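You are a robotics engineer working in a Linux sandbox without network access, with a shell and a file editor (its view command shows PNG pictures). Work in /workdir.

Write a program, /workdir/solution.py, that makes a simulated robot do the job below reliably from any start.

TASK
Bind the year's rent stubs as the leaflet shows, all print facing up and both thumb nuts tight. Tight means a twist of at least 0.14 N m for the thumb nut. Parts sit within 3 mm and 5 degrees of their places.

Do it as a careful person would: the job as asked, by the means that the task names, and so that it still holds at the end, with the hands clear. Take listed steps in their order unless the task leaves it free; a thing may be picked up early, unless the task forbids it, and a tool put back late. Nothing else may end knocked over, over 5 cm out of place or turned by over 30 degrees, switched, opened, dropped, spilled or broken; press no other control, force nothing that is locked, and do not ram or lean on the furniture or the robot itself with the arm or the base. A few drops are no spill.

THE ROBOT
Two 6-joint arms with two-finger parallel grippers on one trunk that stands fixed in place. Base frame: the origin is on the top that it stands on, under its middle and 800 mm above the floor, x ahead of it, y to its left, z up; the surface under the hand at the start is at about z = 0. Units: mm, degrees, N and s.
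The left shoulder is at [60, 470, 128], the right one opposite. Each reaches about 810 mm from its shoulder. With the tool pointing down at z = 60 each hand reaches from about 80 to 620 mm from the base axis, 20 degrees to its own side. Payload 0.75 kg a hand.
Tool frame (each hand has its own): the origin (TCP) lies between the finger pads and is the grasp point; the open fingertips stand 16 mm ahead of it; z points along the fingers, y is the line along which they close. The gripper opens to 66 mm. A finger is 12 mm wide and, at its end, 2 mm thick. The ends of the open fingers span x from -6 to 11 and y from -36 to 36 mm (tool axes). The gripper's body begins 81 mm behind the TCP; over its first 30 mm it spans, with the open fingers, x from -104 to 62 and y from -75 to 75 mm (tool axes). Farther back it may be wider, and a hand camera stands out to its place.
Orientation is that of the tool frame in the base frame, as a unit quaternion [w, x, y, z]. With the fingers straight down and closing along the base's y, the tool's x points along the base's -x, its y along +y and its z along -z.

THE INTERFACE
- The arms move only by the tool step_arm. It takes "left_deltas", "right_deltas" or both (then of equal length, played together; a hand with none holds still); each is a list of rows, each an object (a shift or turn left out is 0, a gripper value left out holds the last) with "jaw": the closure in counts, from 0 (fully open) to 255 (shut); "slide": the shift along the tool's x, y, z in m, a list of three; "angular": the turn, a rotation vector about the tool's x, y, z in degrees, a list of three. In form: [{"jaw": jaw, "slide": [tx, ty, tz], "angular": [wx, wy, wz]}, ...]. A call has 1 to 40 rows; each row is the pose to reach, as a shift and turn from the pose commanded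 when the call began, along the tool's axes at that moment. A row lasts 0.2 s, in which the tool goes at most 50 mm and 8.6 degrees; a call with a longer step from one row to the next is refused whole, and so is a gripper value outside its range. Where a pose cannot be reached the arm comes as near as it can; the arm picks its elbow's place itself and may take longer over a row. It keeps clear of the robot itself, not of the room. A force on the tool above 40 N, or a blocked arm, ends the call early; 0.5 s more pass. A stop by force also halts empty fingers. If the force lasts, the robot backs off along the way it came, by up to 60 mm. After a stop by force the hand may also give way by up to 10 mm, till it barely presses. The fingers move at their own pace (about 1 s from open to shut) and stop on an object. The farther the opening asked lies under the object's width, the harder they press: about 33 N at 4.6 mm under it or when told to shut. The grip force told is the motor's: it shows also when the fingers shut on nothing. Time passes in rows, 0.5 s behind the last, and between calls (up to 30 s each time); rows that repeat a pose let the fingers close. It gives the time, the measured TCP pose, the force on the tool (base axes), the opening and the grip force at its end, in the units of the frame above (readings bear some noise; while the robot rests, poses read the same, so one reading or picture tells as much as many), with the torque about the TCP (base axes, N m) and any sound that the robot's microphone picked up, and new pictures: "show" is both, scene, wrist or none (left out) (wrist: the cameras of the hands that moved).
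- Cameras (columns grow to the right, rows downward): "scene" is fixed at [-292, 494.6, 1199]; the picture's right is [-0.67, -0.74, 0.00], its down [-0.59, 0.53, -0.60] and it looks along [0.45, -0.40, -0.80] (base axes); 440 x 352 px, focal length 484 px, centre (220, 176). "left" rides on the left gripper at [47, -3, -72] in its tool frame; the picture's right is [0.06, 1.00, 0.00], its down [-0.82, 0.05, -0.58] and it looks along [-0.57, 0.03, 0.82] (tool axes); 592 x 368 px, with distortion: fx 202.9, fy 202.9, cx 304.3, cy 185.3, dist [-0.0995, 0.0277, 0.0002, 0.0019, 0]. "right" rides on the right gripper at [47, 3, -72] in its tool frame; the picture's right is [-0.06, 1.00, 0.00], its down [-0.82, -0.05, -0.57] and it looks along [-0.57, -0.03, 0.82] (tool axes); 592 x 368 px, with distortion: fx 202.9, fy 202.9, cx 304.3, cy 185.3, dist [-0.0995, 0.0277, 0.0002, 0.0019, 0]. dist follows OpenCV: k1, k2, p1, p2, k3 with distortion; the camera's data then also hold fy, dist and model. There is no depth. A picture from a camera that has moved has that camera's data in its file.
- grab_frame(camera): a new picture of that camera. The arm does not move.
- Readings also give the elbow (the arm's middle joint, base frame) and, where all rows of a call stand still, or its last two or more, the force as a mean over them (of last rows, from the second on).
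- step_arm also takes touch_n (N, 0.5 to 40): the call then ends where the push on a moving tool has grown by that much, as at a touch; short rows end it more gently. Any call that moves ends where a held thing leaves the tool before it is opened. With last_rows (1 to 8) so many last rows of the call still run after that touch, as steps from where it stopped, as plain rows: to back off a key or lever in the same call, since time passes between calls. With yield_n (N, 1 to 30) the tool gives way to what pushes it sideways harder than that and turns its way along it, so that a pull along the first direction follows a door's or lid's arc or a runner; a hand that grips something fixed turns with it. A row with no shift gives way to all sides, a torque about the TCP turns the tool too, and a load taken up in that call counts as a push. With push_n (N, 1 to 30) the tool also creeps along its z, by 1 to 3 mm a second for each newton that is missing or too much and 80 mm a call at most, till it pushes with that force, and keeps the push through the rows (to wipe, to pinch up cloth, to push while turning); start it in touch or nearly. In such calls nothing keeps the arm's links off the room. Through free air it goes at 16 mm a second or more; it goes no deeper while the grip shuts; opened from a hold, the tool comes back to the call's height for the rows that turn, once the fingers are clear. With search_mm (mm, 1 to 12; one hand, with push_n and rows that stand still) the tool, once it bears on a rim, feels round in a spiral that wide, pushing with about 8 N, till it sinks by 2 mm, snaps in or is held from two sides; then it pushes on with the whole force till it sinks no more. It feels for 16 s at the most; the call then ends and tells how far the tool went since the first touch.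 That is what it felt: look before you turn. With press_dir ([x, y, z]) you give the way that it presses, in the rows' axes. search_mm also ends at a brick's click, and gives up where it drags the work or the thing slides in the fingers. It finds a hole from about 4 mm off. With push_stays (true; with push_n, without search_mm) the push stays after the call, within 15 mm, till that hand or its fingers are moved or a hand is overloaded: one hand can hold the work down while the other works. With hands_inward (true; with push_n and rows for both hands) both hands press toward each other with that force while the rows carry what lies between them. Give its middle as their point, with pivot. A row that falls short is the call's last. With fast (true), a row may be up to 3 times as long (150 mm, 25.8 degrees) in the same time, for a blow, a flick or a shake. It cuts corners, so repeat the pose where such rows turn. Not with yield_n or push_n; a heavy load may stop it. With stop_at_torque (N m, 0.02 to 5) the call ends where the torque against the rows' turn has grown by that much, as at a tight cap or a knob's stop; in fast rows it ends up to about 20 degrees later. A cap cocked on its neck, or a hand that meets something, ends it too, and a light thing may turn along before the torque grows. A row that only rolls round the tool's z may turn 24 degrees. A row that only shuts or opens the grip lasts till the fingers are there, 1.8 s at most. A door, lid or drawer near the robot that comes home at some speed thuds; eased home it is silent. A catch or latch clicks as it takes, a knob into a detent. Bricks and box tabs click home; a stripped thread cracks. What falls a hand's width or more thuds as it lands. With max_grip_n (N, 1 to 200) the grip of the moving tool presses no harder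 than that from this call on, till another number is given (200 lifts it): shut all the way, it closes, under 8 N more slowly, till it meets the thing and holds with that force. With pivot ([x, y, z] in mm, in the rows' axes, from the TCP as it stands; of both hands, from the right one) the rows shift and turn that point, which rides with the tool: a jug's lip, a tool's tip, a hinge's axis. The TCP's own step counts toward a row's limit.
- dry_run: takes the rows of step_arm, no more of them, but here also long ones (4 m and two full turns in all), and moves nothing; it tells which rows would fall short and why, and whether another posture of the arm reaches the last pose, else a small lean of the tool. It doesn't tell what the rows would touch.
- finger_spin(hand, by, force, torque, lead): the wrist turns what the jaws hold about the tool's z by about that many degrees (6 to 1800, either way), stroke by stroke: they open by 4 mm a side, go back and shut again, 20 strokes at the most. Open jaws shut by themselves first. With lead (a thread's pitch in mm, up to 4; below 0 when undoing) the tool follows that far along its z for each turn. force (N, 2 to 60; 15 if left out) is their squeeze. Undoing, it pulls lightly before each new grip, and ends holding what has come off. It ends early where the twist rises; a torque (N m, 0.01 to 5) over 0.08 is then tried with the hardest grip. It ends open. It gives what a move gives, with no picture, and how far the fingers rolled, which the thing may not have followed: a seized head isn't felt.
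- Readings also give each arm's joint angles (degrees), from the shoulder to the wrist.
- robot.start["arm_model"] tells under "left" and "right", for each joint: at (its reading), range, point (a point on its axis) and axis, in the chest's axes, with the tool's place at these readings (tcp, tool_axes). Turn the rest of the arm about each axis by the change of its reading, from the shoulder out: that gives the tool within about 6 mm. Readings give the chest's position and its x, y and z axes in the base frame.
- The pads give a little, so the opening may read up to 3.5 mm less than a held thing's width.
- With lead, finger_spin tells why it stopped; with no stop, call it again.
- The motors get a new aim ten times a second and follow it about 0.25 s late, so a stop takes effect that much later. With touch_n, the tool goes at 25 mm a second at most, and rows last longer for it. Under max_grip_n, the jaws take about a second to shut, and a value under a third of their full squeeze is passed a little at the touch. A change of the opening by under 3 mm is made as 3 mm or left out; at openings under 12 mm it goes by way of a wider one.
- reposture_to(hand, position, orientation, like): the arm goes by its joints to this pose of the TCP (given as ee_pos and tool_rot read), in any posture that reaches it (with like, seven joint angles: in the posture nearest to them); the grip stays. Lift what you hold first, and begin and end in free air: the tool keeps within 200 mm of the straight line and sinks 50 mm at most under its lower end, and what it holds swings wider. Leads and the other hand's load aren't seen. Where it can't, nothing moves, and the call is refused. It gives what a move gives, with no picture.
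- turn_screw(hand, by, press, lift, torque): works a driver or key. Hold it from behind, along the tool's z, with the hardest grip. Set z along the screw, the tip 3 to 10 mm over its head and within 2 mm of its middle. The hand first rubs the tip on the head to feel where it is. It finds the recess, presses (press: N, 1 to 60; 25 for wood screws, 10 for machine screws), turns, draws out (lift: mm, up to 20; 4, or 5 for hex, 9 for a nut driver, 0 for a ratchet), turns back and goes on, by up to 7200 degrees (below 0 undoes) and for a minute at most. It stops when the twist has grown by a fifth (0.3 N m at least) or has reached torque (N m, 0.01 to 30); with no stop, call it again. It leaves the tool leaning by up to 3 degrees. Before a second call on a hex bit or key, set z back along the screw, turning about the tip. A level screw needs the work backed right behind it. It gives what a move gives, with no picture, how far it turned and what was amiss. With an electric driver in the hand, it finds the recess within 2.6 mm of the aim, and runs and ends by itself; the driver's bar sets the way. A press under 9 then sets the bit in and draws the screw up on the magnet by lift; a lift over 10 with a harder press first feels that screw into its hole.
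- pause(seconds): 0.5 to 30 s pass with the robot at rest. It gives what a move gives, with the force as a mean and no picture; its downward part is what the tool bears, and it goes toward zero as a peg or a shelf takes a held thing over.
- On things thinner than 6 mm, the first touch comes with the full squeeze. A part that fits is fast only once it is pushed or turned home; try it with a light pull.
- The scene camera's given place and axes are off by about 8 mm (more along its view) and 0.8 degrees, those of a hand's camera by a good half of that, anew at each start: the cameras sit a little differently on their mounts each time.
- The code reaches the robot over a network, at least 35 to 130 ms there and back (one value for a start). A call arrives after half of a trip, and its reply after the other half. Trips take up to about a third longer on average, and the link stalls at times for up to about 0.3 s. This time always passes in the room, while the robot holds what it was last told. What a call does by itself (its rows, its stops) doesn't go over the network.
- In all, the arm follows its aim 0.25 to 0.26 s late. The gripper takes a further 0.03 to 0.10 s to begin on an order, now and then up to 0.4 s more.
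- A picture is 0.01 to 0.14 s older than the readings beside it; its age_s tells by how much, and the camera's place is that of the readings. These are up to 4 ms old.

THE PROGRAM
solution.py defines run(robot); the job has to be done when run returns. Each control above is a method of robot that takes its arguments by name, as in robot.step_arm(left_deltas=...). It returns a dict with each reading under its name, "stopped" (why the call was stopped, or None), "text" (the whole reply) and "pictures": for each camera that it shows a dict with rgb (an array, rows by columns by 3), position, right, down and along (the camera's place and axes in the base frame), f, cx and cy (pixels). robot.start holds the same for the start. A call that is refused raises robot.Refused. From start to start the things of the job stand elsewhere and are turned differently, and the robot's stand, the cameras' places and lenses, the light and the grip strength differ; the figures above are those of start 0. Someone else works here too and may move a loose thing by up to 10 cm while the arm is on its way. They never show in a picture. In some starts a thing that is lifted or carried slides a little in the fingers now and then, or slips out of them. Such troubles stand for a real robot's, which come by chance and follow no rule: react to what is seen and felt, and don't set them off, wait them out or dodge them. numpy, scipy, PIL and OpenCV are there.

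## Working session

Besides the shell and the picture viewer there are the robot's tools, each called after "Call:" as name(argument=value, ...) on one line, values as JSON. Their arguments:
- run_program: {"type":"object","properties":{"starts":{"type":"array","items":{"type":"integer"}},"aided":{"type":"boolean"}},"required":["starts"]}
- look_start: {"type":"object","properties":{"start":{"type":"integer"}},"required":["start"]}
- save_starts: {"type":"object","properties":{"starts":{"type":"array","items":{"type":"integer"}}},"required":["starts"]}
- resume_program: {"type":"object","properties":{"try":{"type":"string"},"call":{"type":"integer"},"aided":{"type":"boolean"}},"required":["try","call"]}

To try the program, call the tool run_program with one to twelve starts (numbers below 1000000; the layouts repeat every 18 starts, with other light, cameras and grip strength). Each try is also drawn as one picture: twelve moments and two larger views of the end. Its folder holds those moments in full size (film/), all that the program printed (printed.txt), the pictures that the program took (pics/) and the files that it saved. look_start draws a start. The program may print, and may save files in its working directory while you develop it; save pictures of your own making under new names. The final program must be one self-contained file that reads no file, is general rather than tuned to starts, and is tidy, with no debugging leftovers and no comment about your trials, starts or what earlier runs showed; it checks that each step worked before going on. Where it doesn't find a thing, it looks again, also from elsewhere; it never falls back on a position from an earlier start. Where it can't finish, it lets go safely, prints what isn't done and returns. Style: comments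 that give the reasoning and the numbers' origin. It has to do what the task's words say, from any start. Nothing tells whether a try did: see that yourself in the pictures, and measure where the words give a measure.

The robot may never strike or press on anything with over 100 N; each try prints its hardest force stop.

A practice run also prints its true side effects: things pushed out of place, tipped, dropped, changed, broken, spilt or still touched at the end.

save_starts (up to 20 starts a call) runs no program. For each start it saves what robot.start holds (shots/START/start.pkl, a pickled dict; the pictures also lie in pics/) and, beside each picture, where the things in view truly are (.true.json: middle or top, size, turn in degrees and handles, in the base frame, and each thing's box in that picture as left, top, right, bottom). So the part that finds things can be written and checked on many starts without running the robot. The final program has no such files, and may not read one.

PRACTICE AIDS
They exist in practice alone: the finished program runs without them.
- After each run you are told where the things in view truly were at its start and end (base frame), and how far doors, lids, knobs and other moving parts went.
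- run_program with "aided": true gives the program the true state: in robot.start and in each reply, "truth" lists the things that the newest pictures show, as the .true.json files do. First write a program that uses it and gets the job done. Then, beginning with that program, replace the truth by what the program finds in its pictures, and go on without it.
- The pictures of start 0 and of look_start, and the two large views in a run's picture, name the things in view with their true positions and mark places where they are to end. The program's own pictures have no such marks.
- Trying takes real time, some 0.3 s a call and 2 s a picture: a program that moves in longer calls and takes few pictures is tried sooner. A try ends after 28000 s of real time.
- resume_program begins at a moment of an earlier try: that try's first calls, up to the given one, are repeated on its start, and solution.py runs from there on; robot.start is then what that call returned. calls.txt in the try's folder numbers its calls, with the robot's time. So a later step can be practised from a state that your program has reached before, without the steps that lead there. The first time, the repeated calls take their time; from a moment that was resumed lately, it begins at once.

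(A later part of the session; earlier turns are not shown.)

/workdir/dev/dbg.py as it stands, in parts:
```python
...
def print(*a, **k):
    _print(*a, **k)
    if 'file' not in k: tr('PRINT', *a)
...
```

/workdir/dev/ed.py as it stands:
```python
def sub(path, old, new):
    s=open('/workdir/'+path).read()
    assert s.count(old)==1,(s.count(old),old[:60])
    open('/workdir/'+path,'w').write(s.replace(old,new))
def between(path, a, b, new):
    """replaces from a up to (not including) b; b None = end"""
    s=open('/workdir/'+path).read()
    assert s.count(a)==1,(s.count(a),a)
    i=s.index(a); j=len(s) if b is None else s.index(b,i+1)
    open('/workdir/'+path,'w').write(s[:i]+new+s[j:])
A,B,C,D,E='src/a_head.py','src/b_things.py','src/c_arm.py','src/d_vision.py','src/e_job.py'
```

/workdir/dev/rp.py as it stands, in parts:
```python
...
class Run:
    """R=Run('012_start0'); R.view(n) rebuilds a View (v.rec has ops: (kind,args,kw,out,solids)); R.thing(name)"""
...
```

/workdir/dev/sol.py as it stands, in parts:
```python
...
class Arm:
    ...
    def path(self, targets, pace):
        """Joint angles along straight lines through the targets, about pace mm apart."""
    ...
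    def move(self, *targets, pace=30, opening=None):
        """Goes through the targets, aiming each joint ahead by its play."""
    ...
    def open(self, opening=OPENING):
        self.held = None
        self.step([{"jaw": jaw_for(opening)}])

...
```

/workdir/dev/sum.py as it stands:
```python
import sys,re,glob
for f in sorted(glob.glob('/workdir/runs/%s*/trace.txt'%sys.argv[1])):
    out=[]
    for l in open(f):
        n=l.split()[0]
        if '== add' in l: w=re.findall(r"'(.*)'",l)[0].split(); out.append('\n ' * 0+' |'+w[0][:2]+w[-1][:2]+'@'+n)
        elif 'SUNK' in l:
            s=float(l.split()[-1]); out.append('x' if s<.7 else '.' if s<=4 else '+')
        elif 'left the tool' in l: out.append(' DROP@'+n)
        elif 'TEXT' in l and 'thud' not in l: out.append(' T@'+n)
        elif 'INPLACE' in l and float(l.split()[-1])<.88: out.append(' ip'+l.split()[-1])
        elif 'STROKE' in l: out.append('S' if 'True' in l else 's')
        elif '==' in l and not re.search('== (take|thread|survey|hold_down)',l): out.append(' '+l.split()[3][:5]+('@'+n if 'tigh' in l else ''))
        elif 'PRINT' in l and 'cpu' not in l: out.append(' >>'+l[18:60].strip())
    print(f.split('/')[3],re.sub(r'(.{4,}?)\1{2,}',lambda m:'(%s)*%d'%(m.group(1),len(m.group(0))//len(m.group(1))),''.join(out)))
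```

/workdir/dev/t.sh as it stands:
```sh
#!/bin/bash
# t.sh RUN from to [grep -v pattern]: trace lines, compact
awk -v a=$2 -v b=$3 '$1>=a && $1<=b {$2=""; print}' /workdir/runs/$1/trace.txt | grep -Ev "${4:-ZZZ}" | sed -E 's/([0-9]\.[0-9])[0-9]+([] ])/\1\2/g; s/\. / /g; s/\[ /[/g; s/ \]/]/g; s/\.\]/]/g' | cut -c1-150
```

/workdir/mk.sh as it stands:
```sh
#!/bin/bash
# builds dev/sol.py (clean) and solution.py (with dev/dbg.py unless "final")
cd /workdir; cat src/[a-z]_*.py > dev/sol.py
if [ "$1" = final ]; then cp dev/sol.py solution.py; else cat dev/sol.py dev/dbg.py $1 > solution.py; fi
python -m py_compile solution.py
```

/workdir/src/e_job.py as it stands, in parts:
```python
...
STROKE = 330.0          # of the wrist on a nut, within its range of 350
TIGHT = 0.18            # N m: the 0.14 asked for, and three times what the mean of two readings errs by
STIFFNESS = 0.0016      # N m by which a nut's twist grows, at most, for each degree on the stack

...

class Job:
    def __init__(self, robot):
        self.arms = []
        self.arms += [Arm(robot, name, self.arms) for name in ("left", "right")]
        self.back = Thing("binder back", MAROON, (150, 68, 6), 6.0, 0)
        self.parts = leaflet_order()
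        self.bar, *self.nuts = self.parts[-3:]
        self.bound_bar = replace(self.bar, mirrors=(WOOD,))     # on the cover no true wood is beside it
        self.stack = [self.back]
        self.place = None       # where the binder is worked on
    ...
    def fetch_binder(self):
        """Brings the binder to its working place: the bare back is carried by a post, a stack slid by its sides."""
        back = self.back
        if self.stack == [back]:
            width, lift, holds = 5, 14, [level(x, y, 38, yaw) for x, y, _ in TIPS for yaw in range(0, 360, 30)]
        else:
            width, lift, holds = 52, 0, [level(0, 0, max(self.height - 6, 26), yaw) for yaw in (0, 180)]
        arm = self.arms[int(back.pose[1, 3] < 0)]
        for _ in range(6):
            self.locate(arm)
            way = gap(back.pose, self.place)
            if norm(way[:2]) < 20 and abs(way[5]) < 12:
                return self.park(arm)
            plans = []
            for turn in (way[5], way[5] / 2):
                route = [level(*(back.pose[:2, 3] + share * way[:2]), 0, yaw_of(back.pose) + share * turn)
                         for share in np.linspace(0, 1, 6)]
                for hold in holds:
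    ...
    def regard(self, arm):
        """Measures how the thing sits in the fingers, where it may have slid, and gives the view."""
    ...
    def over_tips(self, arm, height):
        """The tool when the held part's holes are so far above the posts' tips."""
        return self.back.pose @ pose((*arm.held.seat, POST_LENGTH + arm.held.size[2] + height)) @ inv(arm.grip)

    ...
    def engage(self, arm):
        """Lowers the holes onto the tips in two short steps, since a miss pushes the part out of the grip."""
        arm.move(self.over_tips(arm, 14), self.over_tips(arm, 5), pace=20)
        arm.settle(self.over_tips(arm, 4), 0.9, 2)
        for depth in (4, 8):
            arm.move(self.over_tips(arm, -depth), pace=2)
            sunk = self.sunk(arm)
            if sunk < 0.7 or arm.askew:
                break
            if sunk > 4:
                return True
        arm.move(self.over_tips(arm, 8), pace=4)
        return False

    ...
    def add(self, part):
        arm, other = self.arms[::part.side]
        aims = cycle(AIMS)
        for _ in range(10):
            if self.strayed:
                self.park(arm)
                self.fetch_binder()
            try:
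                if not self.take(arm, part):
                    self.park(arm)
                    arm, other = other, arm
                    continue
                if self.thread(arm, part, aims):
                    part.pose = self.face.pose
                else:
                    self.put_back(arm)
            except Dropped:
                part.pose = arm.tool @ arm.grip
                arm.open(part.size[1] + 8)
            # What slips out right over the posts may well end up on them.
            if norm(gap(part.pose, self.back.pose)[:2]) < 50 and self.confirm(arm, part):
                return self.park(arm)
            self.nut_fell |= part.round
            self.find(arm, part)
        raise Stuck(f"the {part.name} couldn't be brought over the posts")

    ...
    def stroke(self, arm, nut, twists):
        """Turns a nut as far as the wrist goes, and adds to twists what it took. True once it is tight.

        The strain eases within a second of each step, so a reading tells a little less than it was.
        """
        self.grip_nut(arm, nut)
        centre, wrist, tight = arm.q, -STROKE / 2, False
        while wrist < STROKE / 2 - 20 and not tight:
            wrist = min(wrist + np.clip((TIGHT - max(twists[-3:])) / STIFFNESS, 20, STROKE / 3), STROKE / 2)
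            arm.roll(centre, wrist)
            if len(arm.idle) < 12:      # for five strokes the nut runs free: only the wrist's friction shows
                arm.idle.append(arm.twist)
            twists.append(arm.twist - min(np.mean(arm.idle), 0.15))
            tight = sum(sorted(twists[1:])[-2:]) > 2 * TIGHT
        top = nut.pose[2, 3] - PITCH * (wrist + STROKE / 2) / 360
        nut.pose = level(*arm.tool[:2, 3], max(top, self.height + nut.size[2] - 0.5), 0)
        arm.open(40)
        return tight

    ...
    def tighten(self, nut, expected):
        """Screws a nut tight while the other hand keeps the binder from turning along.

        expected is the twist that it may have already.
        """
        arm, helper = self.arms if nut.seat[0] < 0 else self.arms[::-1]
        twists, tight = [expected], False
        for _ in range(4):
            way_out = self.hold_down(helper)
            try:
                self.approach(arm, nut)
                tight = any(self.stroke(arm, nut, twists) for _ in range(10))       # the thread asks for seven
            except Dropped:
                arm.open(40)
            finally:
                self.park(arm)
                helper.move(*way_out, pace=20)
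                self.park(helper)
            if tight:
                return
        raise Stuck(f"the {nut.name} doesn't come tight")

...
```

```bash
cd /workdir && awk '$1>=534 && $1<=575 {$2=""; print}' runs/042_start48/trace.txt | grep -v "search\|posts\|label\|clamp" | cut -c1-150; echo; awk '$1>=529 && $1<=560 {$2=""; print}' runs/042_start36/trace.txt | grep -v "search\|posts\|label\|clamp" | cut -c1-150
```

```text
534  move r [ 220. -300. 180.] err [ 0.86 -0.32 0.3 0.33 -0.09 -0.44] F [5.0, 4.1, 1.8] w 0.0
534  == tighten ['right thumb nut', 0.18]
534  == hold_down ['left']
535  move l [218. -33. 115.] err [-2.86 2.71 -4.69 0.6 0.42 -0.54] F [-3.5, 12.4, -2.6] w 66.1
537  move l [260. 101. 119.] err [ 1.57 -0.5 0.83 -0.24 -0.65 -0.54] F [5.6, -6.2, -0.6] w 0.0
538  move l [221. 48. 26.] err [ 0.81 -0.15 -0.6 0.15 -0.26 -0.18] F [-2.7, 6.0, 2.3] w 0.0
539  move l [219. 45. 16.] err [ 1.19 -1.47 5.82 -0.6 -0.11 -0.17] F [0.7, 4.3, 11.7] w 0.0
540  move r [217. -30. 115.] err [ 0.2 -1.77 -2.24 -0.78 0.24 0.03] F [-2.7, -8.1, -0.9] w 66.1
542  move r [223. -73. 113.] err [ 0.24 1.32 -1.55 -0.12 0.03 -0.11] F [2.3, 9.5, -0.5] w 40.0
543  roll -165 -> -164.6 twist -0.06 push 2.1 w 40.0 [223.74 -68.97 102.31]
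544  v119 fit right thumb nut z 76.9 d [-0.14 0.07 -0. 0. -0. 0. ] share 1.00
545  move r [223. -73. 85.] err [-0.22 0.35 0.7 0.27 -0.19 0.64] F [0.4, 0.8, 2.4] w 40.0
546  shut 20.9 33.2
547  roll -145 -> -146.2 twist 0.25 push 0.6 w 20.9 [224.17 -72.07 85.13]
548  roll -125 -> -126.0 twist 0.22 push -0.6 w 19.4 [226.59 -72.59 85.24]
549  roll -105 -> -106.2 twist 0.23 push 1.8 w 19.4 [226.32 -73.49 85.22]
550  TEXT step_arm stopped in row 3 (right hand): the held thing left the tool; the commanded pose is now the measured one
552  move r [232. -79. 120.] err [-0.03 -0.43 -2.83 -0.5 0.23 0. ] F [0.6, -0.7, -4.6] w 40.0
554  move r [ 220. -300. 180.] err [-1.03 0.26 -0.07 0.23 -0.13 0.06] F [3.3, 6.0, 1.9] w 40.0
555  move l [260. 101. 119.] err [-0.91 1.34 -1.09 0.14 -0.06 -0.3 ] F [-0.2, -0.8, -4.9] w 0.0
556  move l [259. 103. 120.] err [-0.34 1.2 -0.29 0.34 -0.02 0.17] F [0.8, -0.5, -3.5] w 0.0
558  move l [220. 300. 180.] err [ 0.75 -1.73 2.1 -0.05 -0.04 -0.38] F [2.9, -2.6, 0.4] w 0.0
558  == hold_down ['left']
559  move l [217. -33. 115.] err [-2.22 1.14 -4.38 0.66 0.28 -0.41] F [-2.3, 8.7, 0.0] w 66.1
561  move l [262. 99. 119.] err [ 1.37 -1.15 0.74 0.01 -0.5 -0.3 ] F [4.8, -6.0, -1.7] w 0.0
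562  move l [221. 47. 26.] err [ 1.65 0. -0.8 0.22 -0.29 -0.13] F [-0.3, 1.2, 2.7] w 0.0
563  move l [221. 47. 26.] err [ 0.78 -0.52 0.33 -0.12 -0.31 -0.44] F [4.6, -7.1, -3.1] w 0.0
564  move l [219. 45. 16.] err [ 1.68 -1.44 5.91 -0.75 -0.23 0.07] F [-0.3, 5.5, 9.6] w 0.0
565  move r [214. -31. 115.] err [-2.52 -3.32 -3.31 -0.68 0.22 0. ] F [-2.4, -7.6, -0.6] w 66.1
567  move r [218. -73. 112.] err [ 0.59 0.95 -0.95 -0.1 -0.02 -0.18] F [2.6, 9.7, 1.1] w 40.0
568  roll -165 -> -164.5 twist -0.02 push 1.3 w 40.0 [219.72 -69.4 104.87]
569  v122 fit right thumb nut z 76.9 d [-0.08 0.24 -0. 0. -0. 0. ] share 1.00
570  move r [218. -73. 85.] err [ 0.37 1.64 1.29 0.2 -0.1 0.09] F [0.7, 1.3, 1.6] w 40.0
571  move r [218. -73. 85.] err [ 0.86 0.82 -0.61 0.27 -0.08 -0.26] F [2.6, 8.3, 0.0] w 40.0
572  move r [218. -73. 85.] err [ 0.5 -0.08 0.35 -0.07 0.01 -0.24] F [-0.6, -2.4, -3.4] w 40.0
573  shut 19.4 32.8
574  roll -139 -> -139.7 twist 0.28 push 0.7 w 19.4 [218.56 -73.13 85.48]
575  roll -119 -> -119.7 twist 0.32 push 0.8 w 19.4 [218.17 -73.54 85.27]

529  move r [214. -1. 115.] err [-1.14 -2.66 -2.59 -0.5 0.1 0.29] F [-1.7, -6.5, 0.5] w 65.5
531  move r [213. -43. 112.] err [ 0.07 1.08 -0.54 0.11 0.04 -0.04] F [2.3, 9.7, 0.0] w 40.5
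532  roll -165 -> -164.3 twist -0.11 push 0.2 w 40.5 [212.68 -39.67 103.35]
533  v120 fit right thumb nut z 76.9 d [ 0.89 -1.2 -0. 0. -0. 0. ] share 0.76
534  move r [212. -44. 85.] err [ 0.31 0.98 1.83 0.36 -0.03 0.38] F [0.7, 1.5, 2.9] w 40.5
535  move r [212. -44. 85.] err [-0.46 -1.18 -2.72 -0.47 0.22 0.06] F [-0.2, -4.1, 1.0] w 40.5
536  move r [212. -44. 85.] err [ 1.13 2.43 0.12 0.29 -0.09 -0.34] F [-0.4, -1.5, -4.1] w 40.5
539  move r [ 220. -300. 180.] err [-0.72 0.54 1.83 0.58 -0.33 -0.14] F [2.6, 4.7, 2.3] w 40.5
540  move l [282. 119. 119.] err [ 0.68 -1.05 -0.51 -0.02 0.06 -0.08] F [-1.5, -0.3, -5.9] w 0.0
541  move l [220. 300. 180.] err [-0.29 0.66 1.44 -0.39 -0.02 -0.01] F [4.5, -4.4, 2.7] w 0.0
541  == hold_down ['left']
542  move l [215. -3. 115.] err [-0.95 3.05 -1.72 0.66 -0.1 -0. ] F [-1.9, 7.6, 0.3] w 65.9
544  move l [282. 111. 119.] err [ 0.92 -0.03 -0.57 0.04 -0.14 -0.05] F [0.7, -1.0, 3.3] w 0.0
545  move l [232. 69. 26.] err [ 1.26 -1.1 -0.98 0.23 -0.13 0. ] F [1.6, -1.5, 3.4] w 0.0
546  move l [232. 69. 26.] err [ 0.57 -0.81 -1.6 0. -0.17 -0.23] F [4.0, -5.9, -2.2] w 0.0
547  move l [229. 66. 16.] err [ 2.43 -0.4 6.91 -0.72 0.06 0.11] F [1.8, 4.7, 13.6] w 0.0
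548  move r [210. -7. 115.] err [-1.08 -2.3 -1.5 -0.15 -0. -0.03] F [-0.5, -5.2, 0.4] w 65.5
550  move r [207. -48. 114.] err [ 1.2 1.69 -0.25 -0.1 0.02 -0.25] F [2.6, 11.2, 1.0] w 40.5
551  roll -165 -> -164.4 twist -0.08 push 1.9 w 40.5 [208.82 -43.89 103.6 ]
552  v123 fit right thumb nut z 76.9 d [ 0.72 -1. -0. -0. -0. 0. ] share 0.73
553  move r [206. -49. 85.] err [ 0.49 1.04 0.51 0.56 -0.14 0.06] F [0.3, 1.3, 3.2] w 40.5
554  shut 20.8 33.2
555  roll -145 -> -146.3 twist 0.30 push -1.8 w 19.3 [207.72 -47.72 83.28]
556  roll -125 -> -126.2 twist 0.30 push -1.8 w 19.3 [207.89 -48.23 83.26]
557  STROKE True [0.18 0.19 0.19] fric 0.108
558  move r [ 220. -300. 180.] err [ 0.81 1.12 1.23 0.43 -0.18 -0.14] F [1.6, 3.9, 1.9] w 40.3
559  move l [282. 111. 119.] err [ 0.53 0.07 -0.68 -0.28 0.03 -0.12] F [-0.8, -0.1, -5.6] w 0.0
560  move l [220. 300. 180.] err [-0.3 0.46 1.43 -0.22 -0.06 0.35] F [4.7, -3.8, 1.9] w 0.0
560  PRINT The stubs are bound and both thumb nuts are tight.
560  PRINT cpu 37
```

```bash
cd /workdir && cat > /tmp/a.py <<'E'
import sys; sys.path.insert(0,'dev')
from rp import *
R=Run('042_start36')
for i in (536,537,538): print(i,R.L[i][0],R.L[i][2].get('right_width'),R.L[i][2].get('right_finger_force'),R.L[i][2].get('right_ee_pos'),R.L[i][2]['time_s'])
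R=Run('042_start32')
for i in (597,598,599,600,601,619,620,621,622): print(i,R.L[i][0],R.L[i][2].get('right_width'),R.L[i][2].get('right_finger_force'),R.L[i][2].get('right_ee_pos'),R.L[i][2].get('right_ft_torque'))
E
python /tmp/a.py
```

```text
536 step_arm 40.5 0.0 [214.3, -39.5, 87.7] 832.4
537 step_arm 14.5 30.8 [216.6, -36.9, 89.5] 833.8
538 step_arm 40.5 0.0 [216.0, -37.2, 90.3] 835.2
597 step_arm 20.9 20.0 [220.8, -54.8, 82.1] [0.01, -0.08, 0.09]
598 step_arm 21.1 20.3 [221.6, -54.3, 82.3] [0.07, -0.01, 0.15]
599 step_arm 19.8 20.0 [222.0, -54.7, 82.3] [-0.06, 0.08, 0.19]
600 step_arm 19.7 19.9 [221.7, -55.2, 82.1] [0.1, -0.13, 0.27]
601 step_arm 16.6 18.6 [226.0, -58.8, 82.4] [0.19, -0.07, 0.12]
619 step_arm 20.3 20.6 [218.0, -55.8, 83.0] [-0.04, 0.03, -0.02]
620 step_arm 19.7 20.0 [218.5, -55.3, 82.9] [-0.03, 0.09, 0.24]
621 step_arm 19.8 20.4 [217.1, -55.6, 82.9] [-0.03, -0.04, 0.27]
622 step_arm 14.6 19.9 [220.7, -56.9, 83.0] [0.11, -0.11, 0.22]
```

```bash
cd /workdir && cat > /tmp/e.py <<'E'
import sys; sys.path.insert(0,'dev')
from ed import *
sub(E,'''TIGHT = 0.18            # N m: the 0.14 asked for, and three times what the mean of two readings errs by
''','''MARGIN = 0.04           # N m: three times what the mean of two readings of the twist errs by
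TIGHT = 0.14 + MARGIN
''')
sub(E,'''class Job:
''','''def reached(twists):
    """What a nut has been twisted with: the mean of the two highest readings. The first entry is only a guess."""
    return sum(sorted(twists[1:])[-2:]) / 2


class Job:
''')
sub(E,"tight = sum(sorted(twists[1:])[-2:]) > 2 * TIGHT","tight = reached(twists) > TIGHT")
sub(E,'''        for _ in range(4):
            way_out''','''        for _ in range(6):
            way_out''')
sub(E,'''            except Dropped:
                arm.open(40)
''','''            except Dropped:     # a weak grip may not bear the whole margin; half of it will do then
                arm.open(40)
                tight = reached(twists) > TIGHT - MARGIN / 2
''')
sub(E,'''        arm.move(self.over_tips(arm, 14), self.over_tips(arm, 5), pace=20)
''','''        if arm.held is self.bar:    # it mirrors the wood, so it is measured best against the cover
            arm.move(self.over_tips(arm, 14), pace=20)
            self.regard(arm)
        arm.move(self.over_tips(arm, 14), self.over_tips(arm, 5), pace=20)
''')
E
python /tmp/e.py && ./mk.sh && awk 'length>120' src/*.py; cp -r src /tmp/src_043
```

```text
(no output)
```

Call:
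run_program(starts=[29,37,38,39,40,41,42,43])

```text
start 29: the program ran to its end; ended at 864 s after 558 calls; force stops 0; side effects: none; picture: runs/043_start29/film.png
truly, at the start (base frame, mm): binder back middle [244.0, 16.0, 37.0], turned 150.0 degrees; stub block middle [366.0, 348.0, 14.0], turned -88.0 degrees; divider middle [414.0, -285.0, 16.0], turned -78.0 degrees; stub block middle [287.0, 209.0, 14.0], turned -88.0 degrees; divider middle [305.0, -169.0, 16.0], turned -78.0 degrees; stub block middle [370.0, 212.0, 14.0], turned -88.0 degrees; divider middle [386.0, -152.0, 16.0], turned -78.0 degrees; stub block middle [283.0, 345.0, 14.0], turned -88.0 degrees; divider middle [332.0, -302.0, 16.0], turned -78.0 degrees; binder cover middle [223.0, -181.0, 17.0], turned -78.0 degrees; clamp bar middle [200.0, 343.0, 17.0], turned -88.0 degrees; thumb nut middle [203.0, 243.0, 15.0], turned -88.0 degrees; thumb nut middle [220.0, 181.0, 15.0], turned -40.0 degrees; stub board middle [285.0, 275.0, 8.0], turned -88.0 degrees; binder leaflet middle [606.0, 39.0, 268.0], turned -87.0 degrees; leaflet riser middle [587.0, 37.0, 68.0], turned -87.0 degrees
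truly, at the end (base frame, mm): binder back middle [206.0, 12.0, 37.0], turned -88.0 degrees; stub block middle [207.0, 12.0, 11.0], turned -88.0 degrees; divider middle [205.0, 8.0, 18.0], turned -88.0 degrees; stub block middle [206.0, 12.0, 24.0], turned -88.0 degrees; divider middle [207.0, 8.0, 30.0], turned -87.0 degrees; stub block middle [206.0, 13.0, 36.0], turned -88.0 degrees; divider middle [207.0, 7.0, 42.0], turned -88.0 degrees; stub block middle [206.0, 12.0, 49.0], turned -88.0 degrees; divider middle [206.0, 8.0, 55.0], turned -87.0 degrees; binder cover middle [207.0, 11.0, 57.0], turned -88.0 degrees; clamp bar middle [221.0, 12.0, 61.0], turned -87.0 degrees; thumb nut middle [223.0, -28.0, 70.0], turned -159.0 degrees; thumb nut middle [219.0, 52.0, 70.0], turned -148.0 degrees; stub board middle [288.0, 274.0, 8.0], turned -89.0 degrees; divider board middle [315.0, -233.0, 8.0], turned -79.0 degrees; receipt pad middle [257.0, -539.0, 3.0], turned -85.0 degrees
truly, parts that move: postage label printer print button slides from 0 (shut) to 2 (open) mm: -0 at the start, -0 to -0 on the way, -0 at the end; punch waste drawer slides from 0 (shut) to 120 (open) mm: 0 at the start, 0 to 0 on the way, 0 at the end
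The stubs are bound and both thumb nuts are tight.
cpu 35

start 37: the program ran to its end; ended at 959 s after 581 calls; force stops 0; side effects: none; picture: runs/043_start37/film.png
truly, at the start (base frame, mm): binder back middle [304.0, -2.0, 37.0], turned 0.0 degrees; stub block middle [390.0, 352.0, 14.0], turned -87.0 degrees; divider middle [433.0, -292.0, 16.0], turned -85.0 degrees; stub block middle [313.0, 212.0, 14.0], turned -87.0 degrees; divider middle [339.0, -163.0, 16.0], turned -85.0 degrees; stub block middle [396.0, 216.0, 14.0], turned -87.0 degrees; divider middle [422.0, -156.0, 16.0], turned -85.0 degrees; stub block middle [300.0, 388.0, 14.0], turned -111.0 degrees; divider middle [350.0, -298.0, 16.0], turned -85.0 degrees; binder cover middle [256.0, -165.0, 17.0], turned -85.0 degrees; clamp bar middle [224.0, 345.0, 17.0], turned -87.0 degrees; thumb nut middle [229.0, 245.0, 15.0], turned -87.0 degrees; thumb nut middle [231.0, 190.0, 15.0], turned -87.0 degrees; divider board middle [344.0, -228.0, 8.0], turned -85.0 degrees; stub board middle [310.0, 278.0, 8.0], turned -87.0 degrees; binder leaflet middle [622.0, 68.0, 268.0], turned -90.0 degrees
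truly, at the end (base frame, mm): binder back middle [200.0, 16.0, 37.0], turned -89.0 degrees; stub block middle [200.0, 16.0, 11.0], turned -89.0 degrees; divider middle [201.0, 11.0, 18.0], turned -89.0 degrees; stub block middle [201.0, 16.0, 24.0], turned -89.0 degrees; divider middle [201.0, 12.0, 30.0], turned -89.0 degrees; stub block middle [200.0, 16.0, 36.0], turned -89.0 degrees; divider middle [201.0, 11.0, 42.0], turned -89.0 degrees; stub block middle [200.0, 16.0, 49.0], turned -89.0 degrees; divider middle [201.0, 11.0, 55.0], turned -89.0 degrees; binder cover middle [201.0, 16.0, 57.0], turned -89.0 degrees; clamp bar middle [216.0, 16.0, 61.0], turned -89.0 degrees; thumb nut middle [216.0, -24.0, 70.0], turned 160.0 degrees; thumb nut middle [215.0, 56.0, 70.0], turned 145.0 degrees; stub board middle [308.0, 278.0, 8.0], turned -88.0 degrees; divider board middle [344.0, -228.0, 8.0], turned -85.0 degrees; receipt pad middle [294.0, -536.0, 3.0], turned -84.0 degrees
truly, parts that move: punch waste drawer slides from 0 (shut) to 120 (open) mm: 0 at the start, 0 to 0 on the way, 0 at the end; postage label printer print button slides from 0 (shut) to 2 (open) mm: -0 at the start, -0 to -0 on the way, -0 at the end
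The stubs are bound and both thumb nuts are tight.
cpu 37

start 38: the program ran to its end; ended at 910 s after 593 calls; force stops 0; side effects: none; picture: runs/043_start38/film.png
truly, at the start (base frame, mm): binder back middle [242.0, 22.0, 37.0], turned -21.0 degrees; stub block middle [371.0, 331.0, 14.0], turned -91.0 degrees; divider middle [322.0, -321.0, 16.0], turned -98.0 degrees; stub block middle [286.0, 196.0, 14.0], turned -91.0 degrees; divider middle [259.0, -174.0, 16.0], turned -98.0 degrees; stub block middle [369.0, 195.0, 14.0], turned -91.0 degrees; divider middle [341.0, -186.0, 16.0], turned -98.0 degrees; stub block middle [288.0, 332.0, 14.0], turned -91.0 degrees; divider middle [240.0, -309.0, 16.0], turned -98.0 degrees; binder cover middle [177.0, -158.0, 17.0], turned -98.0 degrees; clamp bar middle [205.0, 333.0, 17.0], turned -91.0 degrees; thumb nut middle [230.0, 235.0, 15.0], turned 99.0 degrees; thumb nut middle [210.0, 170.0, 15.0], turned 115.0 degrees; binder leaflet middle [571.0, 37.0, 268.0], turned -88.0 degrees; leaflet riser middle [553.0, 36.0, 68.0], turned -88.0 degrees; stub board middle [287.0, 262.0, 8.0], turned -91.0 degrees
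truly, at the end (base frame, mm): binder back middle [197.0, 22.0, 37.0], turned -97.0 degrees; stub block middle [197.0, 22.0, 11.0], turned -97.0 degrees; divider middle [197.0, 18.0, 18.0], turned -97.0 degrees; stub block middle [196.0, 22.0, 24.0], turned -97.0 degrees; divider middle [197.0, 18.0, 30.0], turned -97.0 degrees; stub block middle [197.0, 23.0, 36.0], turned -97.0 degrees; divider middle [197.0, 18.0, 42.0], turned -97.0 degrees; stub block middle [197.0, 22.0, 49.0], turned -97.0 degrees; divider middle [197.0, 18.0, 55.0], turned -97.0 degrees; binder cover middle [197.0, 23.0, 57.0], turned -97.0 degrees; clamp bar middle [212.0, 21.0, 61.0], turned -97.0 degrees; thumb nut middle [207.0, -20.0, 70.0], turned 2.0 degrees; thumb nut middle [216.0, 60.0, 70.0], turned -23.0 degrees; stub board middle [287.0, 262.0, 8.0], turned -91.0 degrees; divider board middle [249.0, -239.0, 8.0], turned -98.0 degrees; receipt pad middle [223.0, -550.0, 3.0], turned -88.0 degrees
truly, parts that move: postage label printer print button slides from 0 (shut) to 2 (open) mm: -0 at the start, -0 to -0 on the way, -0 at the end; punch waste drawer slides from 0 (shut) to 120 (open) mm: 0 at the start, 0 to 0 on the way, 0 at the end; top left bench drawer slides from 0 (shut) to 450 (open) mm: 0 at the start, 0 to 0 on the way, 0 at the end
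The stubs are bound and both thumb nuts are tight.
cpu 35

start 39: the program ran to its end; ended at 932 s after 636 calls; force stops 0; side effects: none; picture: runs/043_start39/film.png
truly, at the start (base frame, mm): binder back middle [265.0, 52.0, 37.0], turned 5.0 degrees; stub block middle [347.0, 363.0, 14.0], turned -84.0 degrees; divider middle [404.0, -258.0, 16.0], turned -79.0 degrees; stub block middle [280.0, 218.0, 14.0], turned -84.0 degrees; divider middle [296.0, -140.0, 16.0], turned -79.0 degrees; stub block middle [362.0, 228.0, 14.0], turned -84.0 degrees; divider middle [378.0, -124.0, 16.0], turned -79.0 degrees; stub block middle [264.0, 354.0, 14.0], turned -84.0 degrees; divider middle [322.0, -274.0, 16.0], turned -79.0 degrees; binder cover middle [214.0, -152.0, 17.0], turned -79.0 degrees; clamp bar middle [182.0, 344.0, 17.0], turned -84.0 degrees; thumb nut middle [193.0, 245.0, 15.0], turned -84.0 degrees; thumb nut middle [220.0, 179.0, 15.0], turned 3.0 degrees; divider board middle [309.0, -204.0, 8.0], turned -79.0 degrees; stub board middle [272.0, 284.0, 8.0], turned -84.0 degrees; binder leaflet middle [603.0, 101.0, 268.0], turned -85.0 degrees
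truly, at the end (base frame, mm): binder back middle [204.0, 34.0, 37.0], turned -84.0 degrees; stub block middle [204.0, 33.0, 11.0], turned -84.0 degrees; divider middle [204.0, 30.0, 18.0], turned -84.0 degrees; stub block middle [204.0, 34.0, 24.0], turned -83.0 degrees; divider middle [204.0, 30.0, 30.0], turned -84.0 degrees; stub block middle [203.0, 33.0, 36.0], turned -84.0 degrees; divider middle [204.0, 30.0, 42.0], turned -84.0 degrees; stub block middle [203.0, 33.0, 49.0], turned -84.0 degrees; divider middle [205.0, 29.0, 55.0], turned -84.0 degrees; binder cover middle [205.0, 35.0, 57.0], turned -84.0 degrees; clamp bar middle [219.0, 36.0, 61.0], turned -84.0 degrees; thumb nut middle [223.0, -4.0, 70.0], turned -169.0 degrees; thumb nut middle [214.0, 75.0, 70.0], turned -106.0 degrees; stub board middle [272.0, 284.0, 8.0], turned -84.0 degrees; divider board middle [309.0, -204.0, 8.0], turned -79.0 degrees; receipt pad middle [311.0, -530.0, 3.0], turned -81.0 degrees
truly, parts that move: punch waste drawer slides from 0 (shut) to 120 (open) mm: 0 at the start, 0 to 0 on the way, 0 at the end; top left bench drawer slides from 0 (shut) to 450 (open) mm: 0 at the start, 0 to 0 on the way, 0 at the end; postage label printer print button slides from 0 (shut) to 2 (open) mm: -0 at the start, -0 to -0 on the way, -0 at the end
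The stubs are bound and both thumb nuts are tight.
cpu 38

start 40: the program ran to its end; ended at 910 s after 566 calls; force stops 0; side effects: none; picture: runs/043_start40/film.png
truly, at the start (base frame, mm): binder back middle [268.0, 31.0, 37.0], turned 122.0 degrees; stub block middle [370.0, 341.0, 14.0], turned -87.0 degrees; divider middle [401.0, -276.0, 16.0], turned -81.0 degrees; stub block middle [293.0, 201.0, 14.0], turned -87.0 degrees; divider middle [298.0, -154.0, 16.0], turned -81.0 degrees; stub block middle [376.0, 205.0, 14.0], turned -87.0 degrees; divider middle [380.0, -141.0, 16.0], turned -81.0 degrees; stub block middle [261.0, 387.0, 14.0], turned 84.0 degrees; divider middle [319.0, -289.0, 16.0], turned -81.0 degrees; binder cover middle [215.0, -163.0, 17.0], turned -81.0 degrees; clamp bar middle [204.0, 334.0, 17.0], turned -87.0 degrees; thumb nut middle [208.0, 234.0, 15.0], turned -87.0 degrees; thumb nut middle [211.0, 179.0, 15.0], turned -87.0 degrees; stub board middle [290.0, 267.0, 8.0], turned -87.0 degrees; divider board middle [308.0, -219.0, 8.0], turned -81.0 degrees; binder leaflet middle [618.0, 66.0, 268.0], turned -87.0 degrees
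truly, at the end (base frame, mm): binder back middle [201.0, 17.0, 37.0], turned -88.0 degrees; stub block middle [201.0, 16.0, 11.0], turned -88.0 degrees; divider middle [201.0, 12.0, 18.0], turned -88.0 degrees; stub block middle [201.0, 17.0, 24.0], turned -88.0 degrees; divider middle [201.0, 13.0, 30.0], turned -88.0 degrees; stub block middle [201.0, 18.0, 36.0], turned -88.0 degrees; divider middle [201.0, 12.0, 42.0], turned -88.0 degrees; stub block middle [201.0, 18.0, 49.0], turned -88.0 degrees; divider middle [200.0, 12.0, 55.0], turned -88.0 degrees; binder cover middle [201.0, 16.0, 57.0], turned -88.0 degrees; clamp bar middle [216.0, 18.0, 61.0], turned -88.0 degrees; thumb nut middle [214.0, 57.0, 70.0], turned -178.0 degrees; thumb nut middle [217.0, -23.0, 70.0], turned 175.0 degrees; stub board middle [290.0, 267.0, 8.0], turned -87.0 degrees; divider board middle [308.0, -219.0, 8.0], turned -81.0 degrees; receipt pad middle [274.0, -547.0, 3.0], turned -84.0 degrees
truly, parts that move: postage label printer print button slides from 0 (shut) to 2 (open) mm: -0 at the start, -0 to -0 on the way, -0 at the end; punch waste drawer slides from 0 (shut) to 120 (open) mm: 0 at the start, 0 to 0 on the way, 0 at the end; top left bench drawer slides from 0 (shut) to 450 (open) mm: 0 at the start, 0 to 0 on the way, 0 at the end
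The stubs are bound and both thumb nuts are tight.
cpu 44

start 41: the program ran to its end; ended at 968 s after 600 calls; force stops 0; side effects: none; picture: runs/043_start41/film.png
truly, at the start (base frame, mm): binder back middle [281.0, 8.0, 37.0], turned 154.0 degrees; stub block middle [380.0, 332.0, 14.0], turned -88.0 degrees; divider middle [416.0, -287.0, 16.0], turned -82.0 degrees; stub block middle [301.0, 193.0, 14.0], turned -88.0 degrees; divider middle [315.0, -164.0, 16.0], turned -82.0 degrees; stub block middle [384.0, 196.0, 14.0], turned -88.0 degrees; divider middle [397.0, -152.0, 16.0], turned -82.0 degrees; stub block middle [293.0, 374.0, 14.0], turned -68.0 degrees; divider middle [334.0, -299.0, 16.0], turned -82.0 degrees; binder cover middle [232.0, -171.0, 17.0], turned -82.0 degrees; clamp bar middle [214.0, 326.0, 17.0], turned -88.0 degrees; thumb nut middle [217.0, 226.0, 15.0], turned -88.0 degrees; thumb nut middle [224.0, 184.0, 15.0], turned 56.0 degrees; stub board middle [299.0, 259.0, 8.0], turned -88.0 degrees; divider board middle [324.0, -229.0, 8.0], turned -82.0 degrees; binder leaflet middle [626.0, 46.0, 268.0], turned -92.0 degrees
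truly, at the end (base frame, mm): binder back middle [191.0, 5.0, 37.0], turned -90.0 degrees; stub block middle [190.0, 5.0, 11.0], turned -90.0 degrees; divider middle [190.0, 1.0, 18.0], turned -91.0 degrees; stub block middle [190.0, 5.0, 24.0], turned -90.0 degrees; divider middle [191.0, 0.0, 30.0], turned -91.0 degrees; stub block middle [190.0, 5.0, 36.0], turned -91.0 degrees; divider middle [191.0, 1.0, 42.0], turned -91.0 degrees; stub block middle [191.0, 6.0, 49.0], turned -90.0 degrees; divider middle [191.0, 0.0, 55.0], turned -90.0 degrees; binder cover middle [191.0, 4.0, 57.0], turned -90.0 degrees; clamp bar middle [207.0, 6.0, 61.0], turned -90.0 degrees; thumb nut middle [206.0, 45.0, 70.0], turned 148.0 degrees; thumb nut middle [205.0, -35.0, 70.0], turned -27.0 degrees; stub board middle [299.0, 259.0, 8.0], turned -88.0 degrees; divider board middle [323.0, -229.0, 8.0], turned -82.0 degrees; receipt pad middle [272.0, -555.0, 3.0], turned -85.0 degrees
truly, parts that move: postage label printer print button slides from 0 (shut) to 2 (open) mm: -0 at the start, -0 to -0 on the way, -0 at the end; punch waste drawer slides from 0 (shut) to 120 (open) mm: 0 at the start, 0 to 0 on the way, 0 at the end; top left bench drawer slides from 0 (shut) to 450 (open) mm: 0 at the start, 0 to 0 on the way, 0 at the end
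The stubs are bound and both thumb nuts are tight.
cpu 37

start 42: the program ran to its end; ended at 920 s after 602 calls; force stops 0; side effects: none; picture: runs/043_start42/film.png
truly, at the start (base frame, mm): binder back middle [276.0, 47.0, 37.0], turned -30.0 degrees; stub block middle [397.0, 349.0, 14.0], turned -92.0 degrees; divider middle [346.0, -292.0, 16.0], turned -94.0 degrees; stub block middle [308.0, 216.0, 14.0], turned -92.0 degrees; divider middle [273.0, -151.0, 16.0], turned -94.0 degrees; stub block middle [391.0, 213.0, 14.0], turned -92.0 degrees; divider middle [356.0, -157.0, 16.0], turned -94.0 degrees; stub block middle [314.0, 352.0, 14.0], turned -92.0 degrees; divider middle [263.0, -286.0, 16.0], turned -94.0 degrees; binder cover middle [191.0, -140.0, 17.0], turned -94.0 degrees; clamp bar middle [231.0, 356.0, 17.0], turned -92.0 degrees; thumb nut middle [249.0, 274.0, 15.0], turned -12.0 degrees; thumb nut middle [254.0, 204.0, 15.0], turned 43.0 degrees; divider board middle [268.0, -216.0, 8.0], turned -94.0 degrees; stub board middle [311.0, 282.0, 8.0], turned -92.0 degrees; binder leaflet middle [623.0, 36.0, 268.0], turned -91.0 degrees
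truly, at the end (base frame, mm): binder back middle [196.0, 37.0, 37.0], turned -92.0 degrees; stub block middle [196.0, 37.0, 11.0], turned -92.0 degrees; divider middle [196.0, 32.0, 18.0], turned -93.0 degrees; stub block middle [196.0, 36.0, 24.0], turned -92.0 degrees; divider middle [196.0, 32.0, 30.0], turned -92.0 degrees; stub block middle [196.0, 37.0, 36.0], turned -92.0 degrees; divider middle [197.0, 32.0, 42.0], turned -92.0 degrees; stub block middle [197.0, 37.0, 49.0], turned -92.0 degrees; divider middle [195.0, 33.0, 55.0], turned -92.0 degrees; binder cover middle [195.0, 36.0, 57.0], turned -92.0 degrees; clamp bar middle [211.0, 36.0, 60.0], turned -92.0 degrees; thumb nut middle [209.0, -4.0, 70.0], turned -157.0 degrees; thumb nut middle [212.0, 76.0, 69.0], turned -129.0 degrees; stub board middle [310.0, 282.0, 8.0], turned -92.0 degrees; divider board middle [268.0, -216.0, 8.0], turned -94.0 degrees; receipt pad middle [227.0, -528.0, 3.0], turned -89.0 degrees
truly, parts that move: postage label printer print button slides from 0 (shut) to 2 (open) mm: -0 at the start, -0 to -0 on the way, -0 at the end; punch waste drawer slides from 0 (shut) to 120 (open) mm: 0 at the start, 0 to 0 on the way, 0 at the end; top left bench drawer slides from 0 (shut) to 450 (open) mm: 0 at the start, 0 to 0 on the way, 0 at the end; label roll lid turns from 0 (shut) to 100 (open) degrees: -0 at the start, -0 to -0 on the way, -0 at the end
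The stubs are bound and both thumb nuts are tight.
cpu 39

start 43: the program ran to its end; ended at 708 s after 422 calls; force stops 0; side effects: none; picture: runs/043_start43/film.png
truly, at the start (base frame, mm): binder back middle [273.0, -45.0, 37.0], turned 150.0 degrees; stub block middle [388.0, 295.0, 14.0], turned -90.0 degrees; divider middle [367.0, -361.0, 16.0], turned -90.0 degrees; stub block middle [305.0, 159.0, 14.0], turned -90.0 degrees; divider middle [284.0, -225.0, 16.0], turned -90.0 degrees; stub block middle [388.0, 159.0, 14.0], turned -90.0 degrees; divider middle [367.0, -225.0, 16.0], turned -90.0 degrees; stub block middle [305.0, 295.0, 14.0], turned -90.0 degrees; divider middle [284.0, -361.0, 16.0], turned -90.0 degrees; binder cover middle [201.0, -220.0, 17.0], turned -90.0 degrees; clamp bar middle [222.0, 295.0, 17.0], turned -90.0 degrees; thumb nut middle [222.0, 195.0, 15.0], turned -90.0 degrees; thumb nut middle [222.0, 140.0, 15.0], turned -90.0 degrees; stub board middle [305.0, 225.0, 8.0], turned -90.0 degrees; divider board middle [284.0, -290.0, 8.0], turned -90.0 degrees; binder leaflet middle [625.0, -16.0, 268.0], turned -93.0 degrees
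truly, at the end (base frame, mm): binder back middle [203.0, -31.0, 37.0], turned -90.0 degrees; stub block middle [203.0, -32.0, 12.0], turned -90.0 degrees; divider middle [203.0, -36.0, 18.0], turned -90.0 degrees; stub block middle [203.0, -31.0, 24.0], turned -90.0 degrees; divider middle [203.0, -36.0, 30.0], turned -89.0 degrees; stub block middle [203.0, -31.0, 37.0], turned -90.0 degrees; divider middle [203.0, -36.0, 43.0], turned -90.0 degrees; stub block middle [202.0, -31.0, 49.0], turned -89.0 degrees; divider middle [203.0, -36.0, 56.0], turned -89.0 degrees; binder cover middle [201.0, -220.0, 16.0], turned -90.0 degrees; clamp bar middle [222.0, 295.0, 17.0], turned -90.0 degrees; thumb nut middle [222.0, 195.0, 15.0], turned -90.0 degrees; thumb nut middle [222.0, 140.0, 15.0], turned -90.0 degrees; divider board middle [284.0, -290.0, 8.0], turned -90.0 degrees; stub board middle [305.0, 225.0, 8.0], turned -90.0 degrees; top left bench drawer middle [217.0, 332.0, -148.0], slid to 0.0 (shut 0.0, open 450.0)
truly, parts that move: postage label printer print button slides from 0 (shut) to 2 (open) mm: -0 at the start, -0 to -0 on the way, -0 at the end; punch waste drawer slides from 0 (shut) to 120 (open) mm: 0 at the start, 0 to 0 on the way, 0 at the end; top left bench drawer slides from 0 (shut) to 450 (open) mm: 0 at the start, 0 to 0 on the way, 0 at the end
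Stopped: the blue divider couldn't be brought over the posts. Not done: blue divider, cover, clamp bar, right thumb nut, left thumb nut, tightening the thumb nuts.
cpu 56
```

```bash
cd /workdir; python dev/sum.py 043; n=$(grep "add \['blue div" runs/043_start43/trace.txt | awk '{print $1}'); dev/t.sh 043_start43 $n $((n+45)) "move" | cut -c1-120
```

```text
043_start29  fetch sight sight |pibl@68 shift.+ |pidi@107+ |yebl@133+ |yedi@157.+ |grbl@181.+ |grdi@207+ |blbl@231+ |bldi@256+ |coco@277.+ |clba@300 find.+ |rinu@327 find.+ |lenu@352 find.+ tight@377ssssssS tight@454ssssssS tight@536S >>The stubs are bound and both thumb nuts ar
043_start37  fetch sight sight |pibl@67 shift.+ |pidi@104+ |yebl@126.+ |yedi@155.+ |grbl@179+ |grdi@202 draw_ shift.+ |blbl@239.+ |bldi@263.+ |coco@287.+ rub1 rub1 |clba@326 find.+ |rinu@355 find.+ |lenu@378 find.+ tight@402ssssssS tight@477sssssssS tight@560S >>The stubs are bound and both thumb nuts ar
043_start38  fetch sight sight |pibl@68 shift+ |pidi@102.+ |yebl@130+ |yedi@153x.+ |grbl@186 draw_ shift.+ |grdi@225.+ |blbl@249.+ |bldi@273.+ |coco@295.+ |clba@316 find.+ |rinu@343 find.+ |lenu@365 findxxx.+ tight@413ssssssS tight@494sssssssS tight@574S >>The stubs are bound and both thumb nuts ar
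043_start39  fetch sight sight |pibl@67 shift+ |pidi@101. |yebl@125.+ |yedi@154+ |grbl@175+ |grdi@200+ |blbl@220+ |bldi@243.+ |coco@264.+ |clba@287 findx.+ |rinu@325 find.......+ |lenu@379 find......xxx.+ tight@455ssssssS tight@538ssssssS tight@617S >>The stubs are bound and both thumb nuts ar
043_start40  fetch sight sight |pibl@67 shift.+ |pidi@103.+ |yebl@130x+ |yedi@163.+ |grbl@188.+ |grdi@214.+ |blbl@237+ |bldi@258+ |coco@278x.+ |clba@306 findx.+ |rinu@342 find.+ |lenu@366 find.+ tight@391ssssssS tight@471ssssssS tight@547S >>The stubs are bound and both thumb nuts ar
043_start41  fetch sight sight |pibl@68 shift shift+ |pidi@110+ |yebl@138+ |yedi@164.+ |grbl@187+ |grdi@210+ |blbl@233.+ |bldi@266+ |coco@289x+ |clba@318 findx.+ |rinu@354 find.+ |lenu@378 find.+ tight@405sssssssS tight@491sssssssS tight@579S >>The stubs are bound and both thumb nuts ar
043_start42  fetch sight sight |pibl@67 shift.+ |pidi@105.+ |yebl@131.+ |yedi@157x.+ |grbl@190+ |grdi@214+ |blbl@234+ |bldi@255.+ |coco@278+ |clba@299 findx.+ |rinu@333 find..x...+ |lenu@384 find.+ tight@408sssssssS tight@494sssssssS tight@582S >>The stubs are bound and both thumb nuts ar
043_start43  fetch sight sight |pibl@67 shift.+ |pidi@101x.+ |yebl@134+ |yedi@157+ |grbl@181+ |grdi@204+ |blbl@226.+ |bldi@250 find DROP@269 find shift DROP@287+ ip0( find)*9 >>Stopped: the blue divider couldn't be brou give_
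250  == add ['blue divider']
250  == take ['right', 'blue divider']
252  SPOT v67 blue divider True [298.7 -358.0 0.2] yaw 90 tilt [-0 27] share 0.55
254  SPOT v68 blue divider False [298.7 -358.0 0.2] yaw 90 tilt [-0 27] share 0.47
254  == find ['right', 'blue divider']
256  v69 search blue divider [275.5 -11.3 -138] match 0.17
256  v69 search blue divider [288.7 -362.0 -90] match 0.75
258  SPOT v70 blue divider True [300.2 -358.0 9.4] yaw -90 tilt [2 -36] share 0.65
260  SPOT v71 blue divider True [287.6 -358.1 15.8] yaw -90 tilt [-0 0] share 0.97
262  SPOT v72 blue divider True [289.6 -357.9 17.2] yaw -90 tilt [-0 0] share 0.99
262  CHOICE (array([0 , 0 , 10.9, 0 , -0 , 180]), array([-0., -0., 0]))
266  shut 51.5 9.3
268  v73 fit blue divider z 50.6 d [0.9 0.3 -0.0 0.0 0.1 0.1] share 0.97
268  == thread ['right', 'blue divider', <itertools.cycle object at 0x7f0f44aa4fc0>]
269  TEXT step_arm stopped in row 15 (right hand): the held thing left the tool; the commanded pose is now the measured 
270  == find ['right', 'blue divider']
274  v74 search blue divider [203.5 -31.3 90] match 0.35
274  v74 search blue divider [172 -146.0 -36] match 0.90
274  == take ['right', 'blue divider']
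276  SPOT v75 blue divider True [171.2 -142.5 15.7] yaw -37 tilt [9 -11] share 1.00
278  SPOT v76 blue divider True [171.1 -143.1 15.1] yaw -37 tilt [9 -11] share 1.00
278  CHOICE (array([-52.78, 0 , 11.18, -0 , -10 , -0]), array([-39.33, 29.96, -0]))
278  == shift ['right', 'blue divider']
286  shut 51.2 9.6
287  TEXT step_arm stopped in row 7 (right hand): the held thing left the tool; the commanded pose is now the measured o
292  SPOT v77 blue divider True [146.3 -128.4 12.6] yaw -36 tilt [9 2] share 0.65
294  SPOT v78 blue divider True [146.0 -127.6 11.8] yaw -36 tilt [10 -0] share 0.85
294  CHOICE (array([-12 , 0 , 10.9, 0 , -0 , 180]), array([-0., 0., 0]))
```

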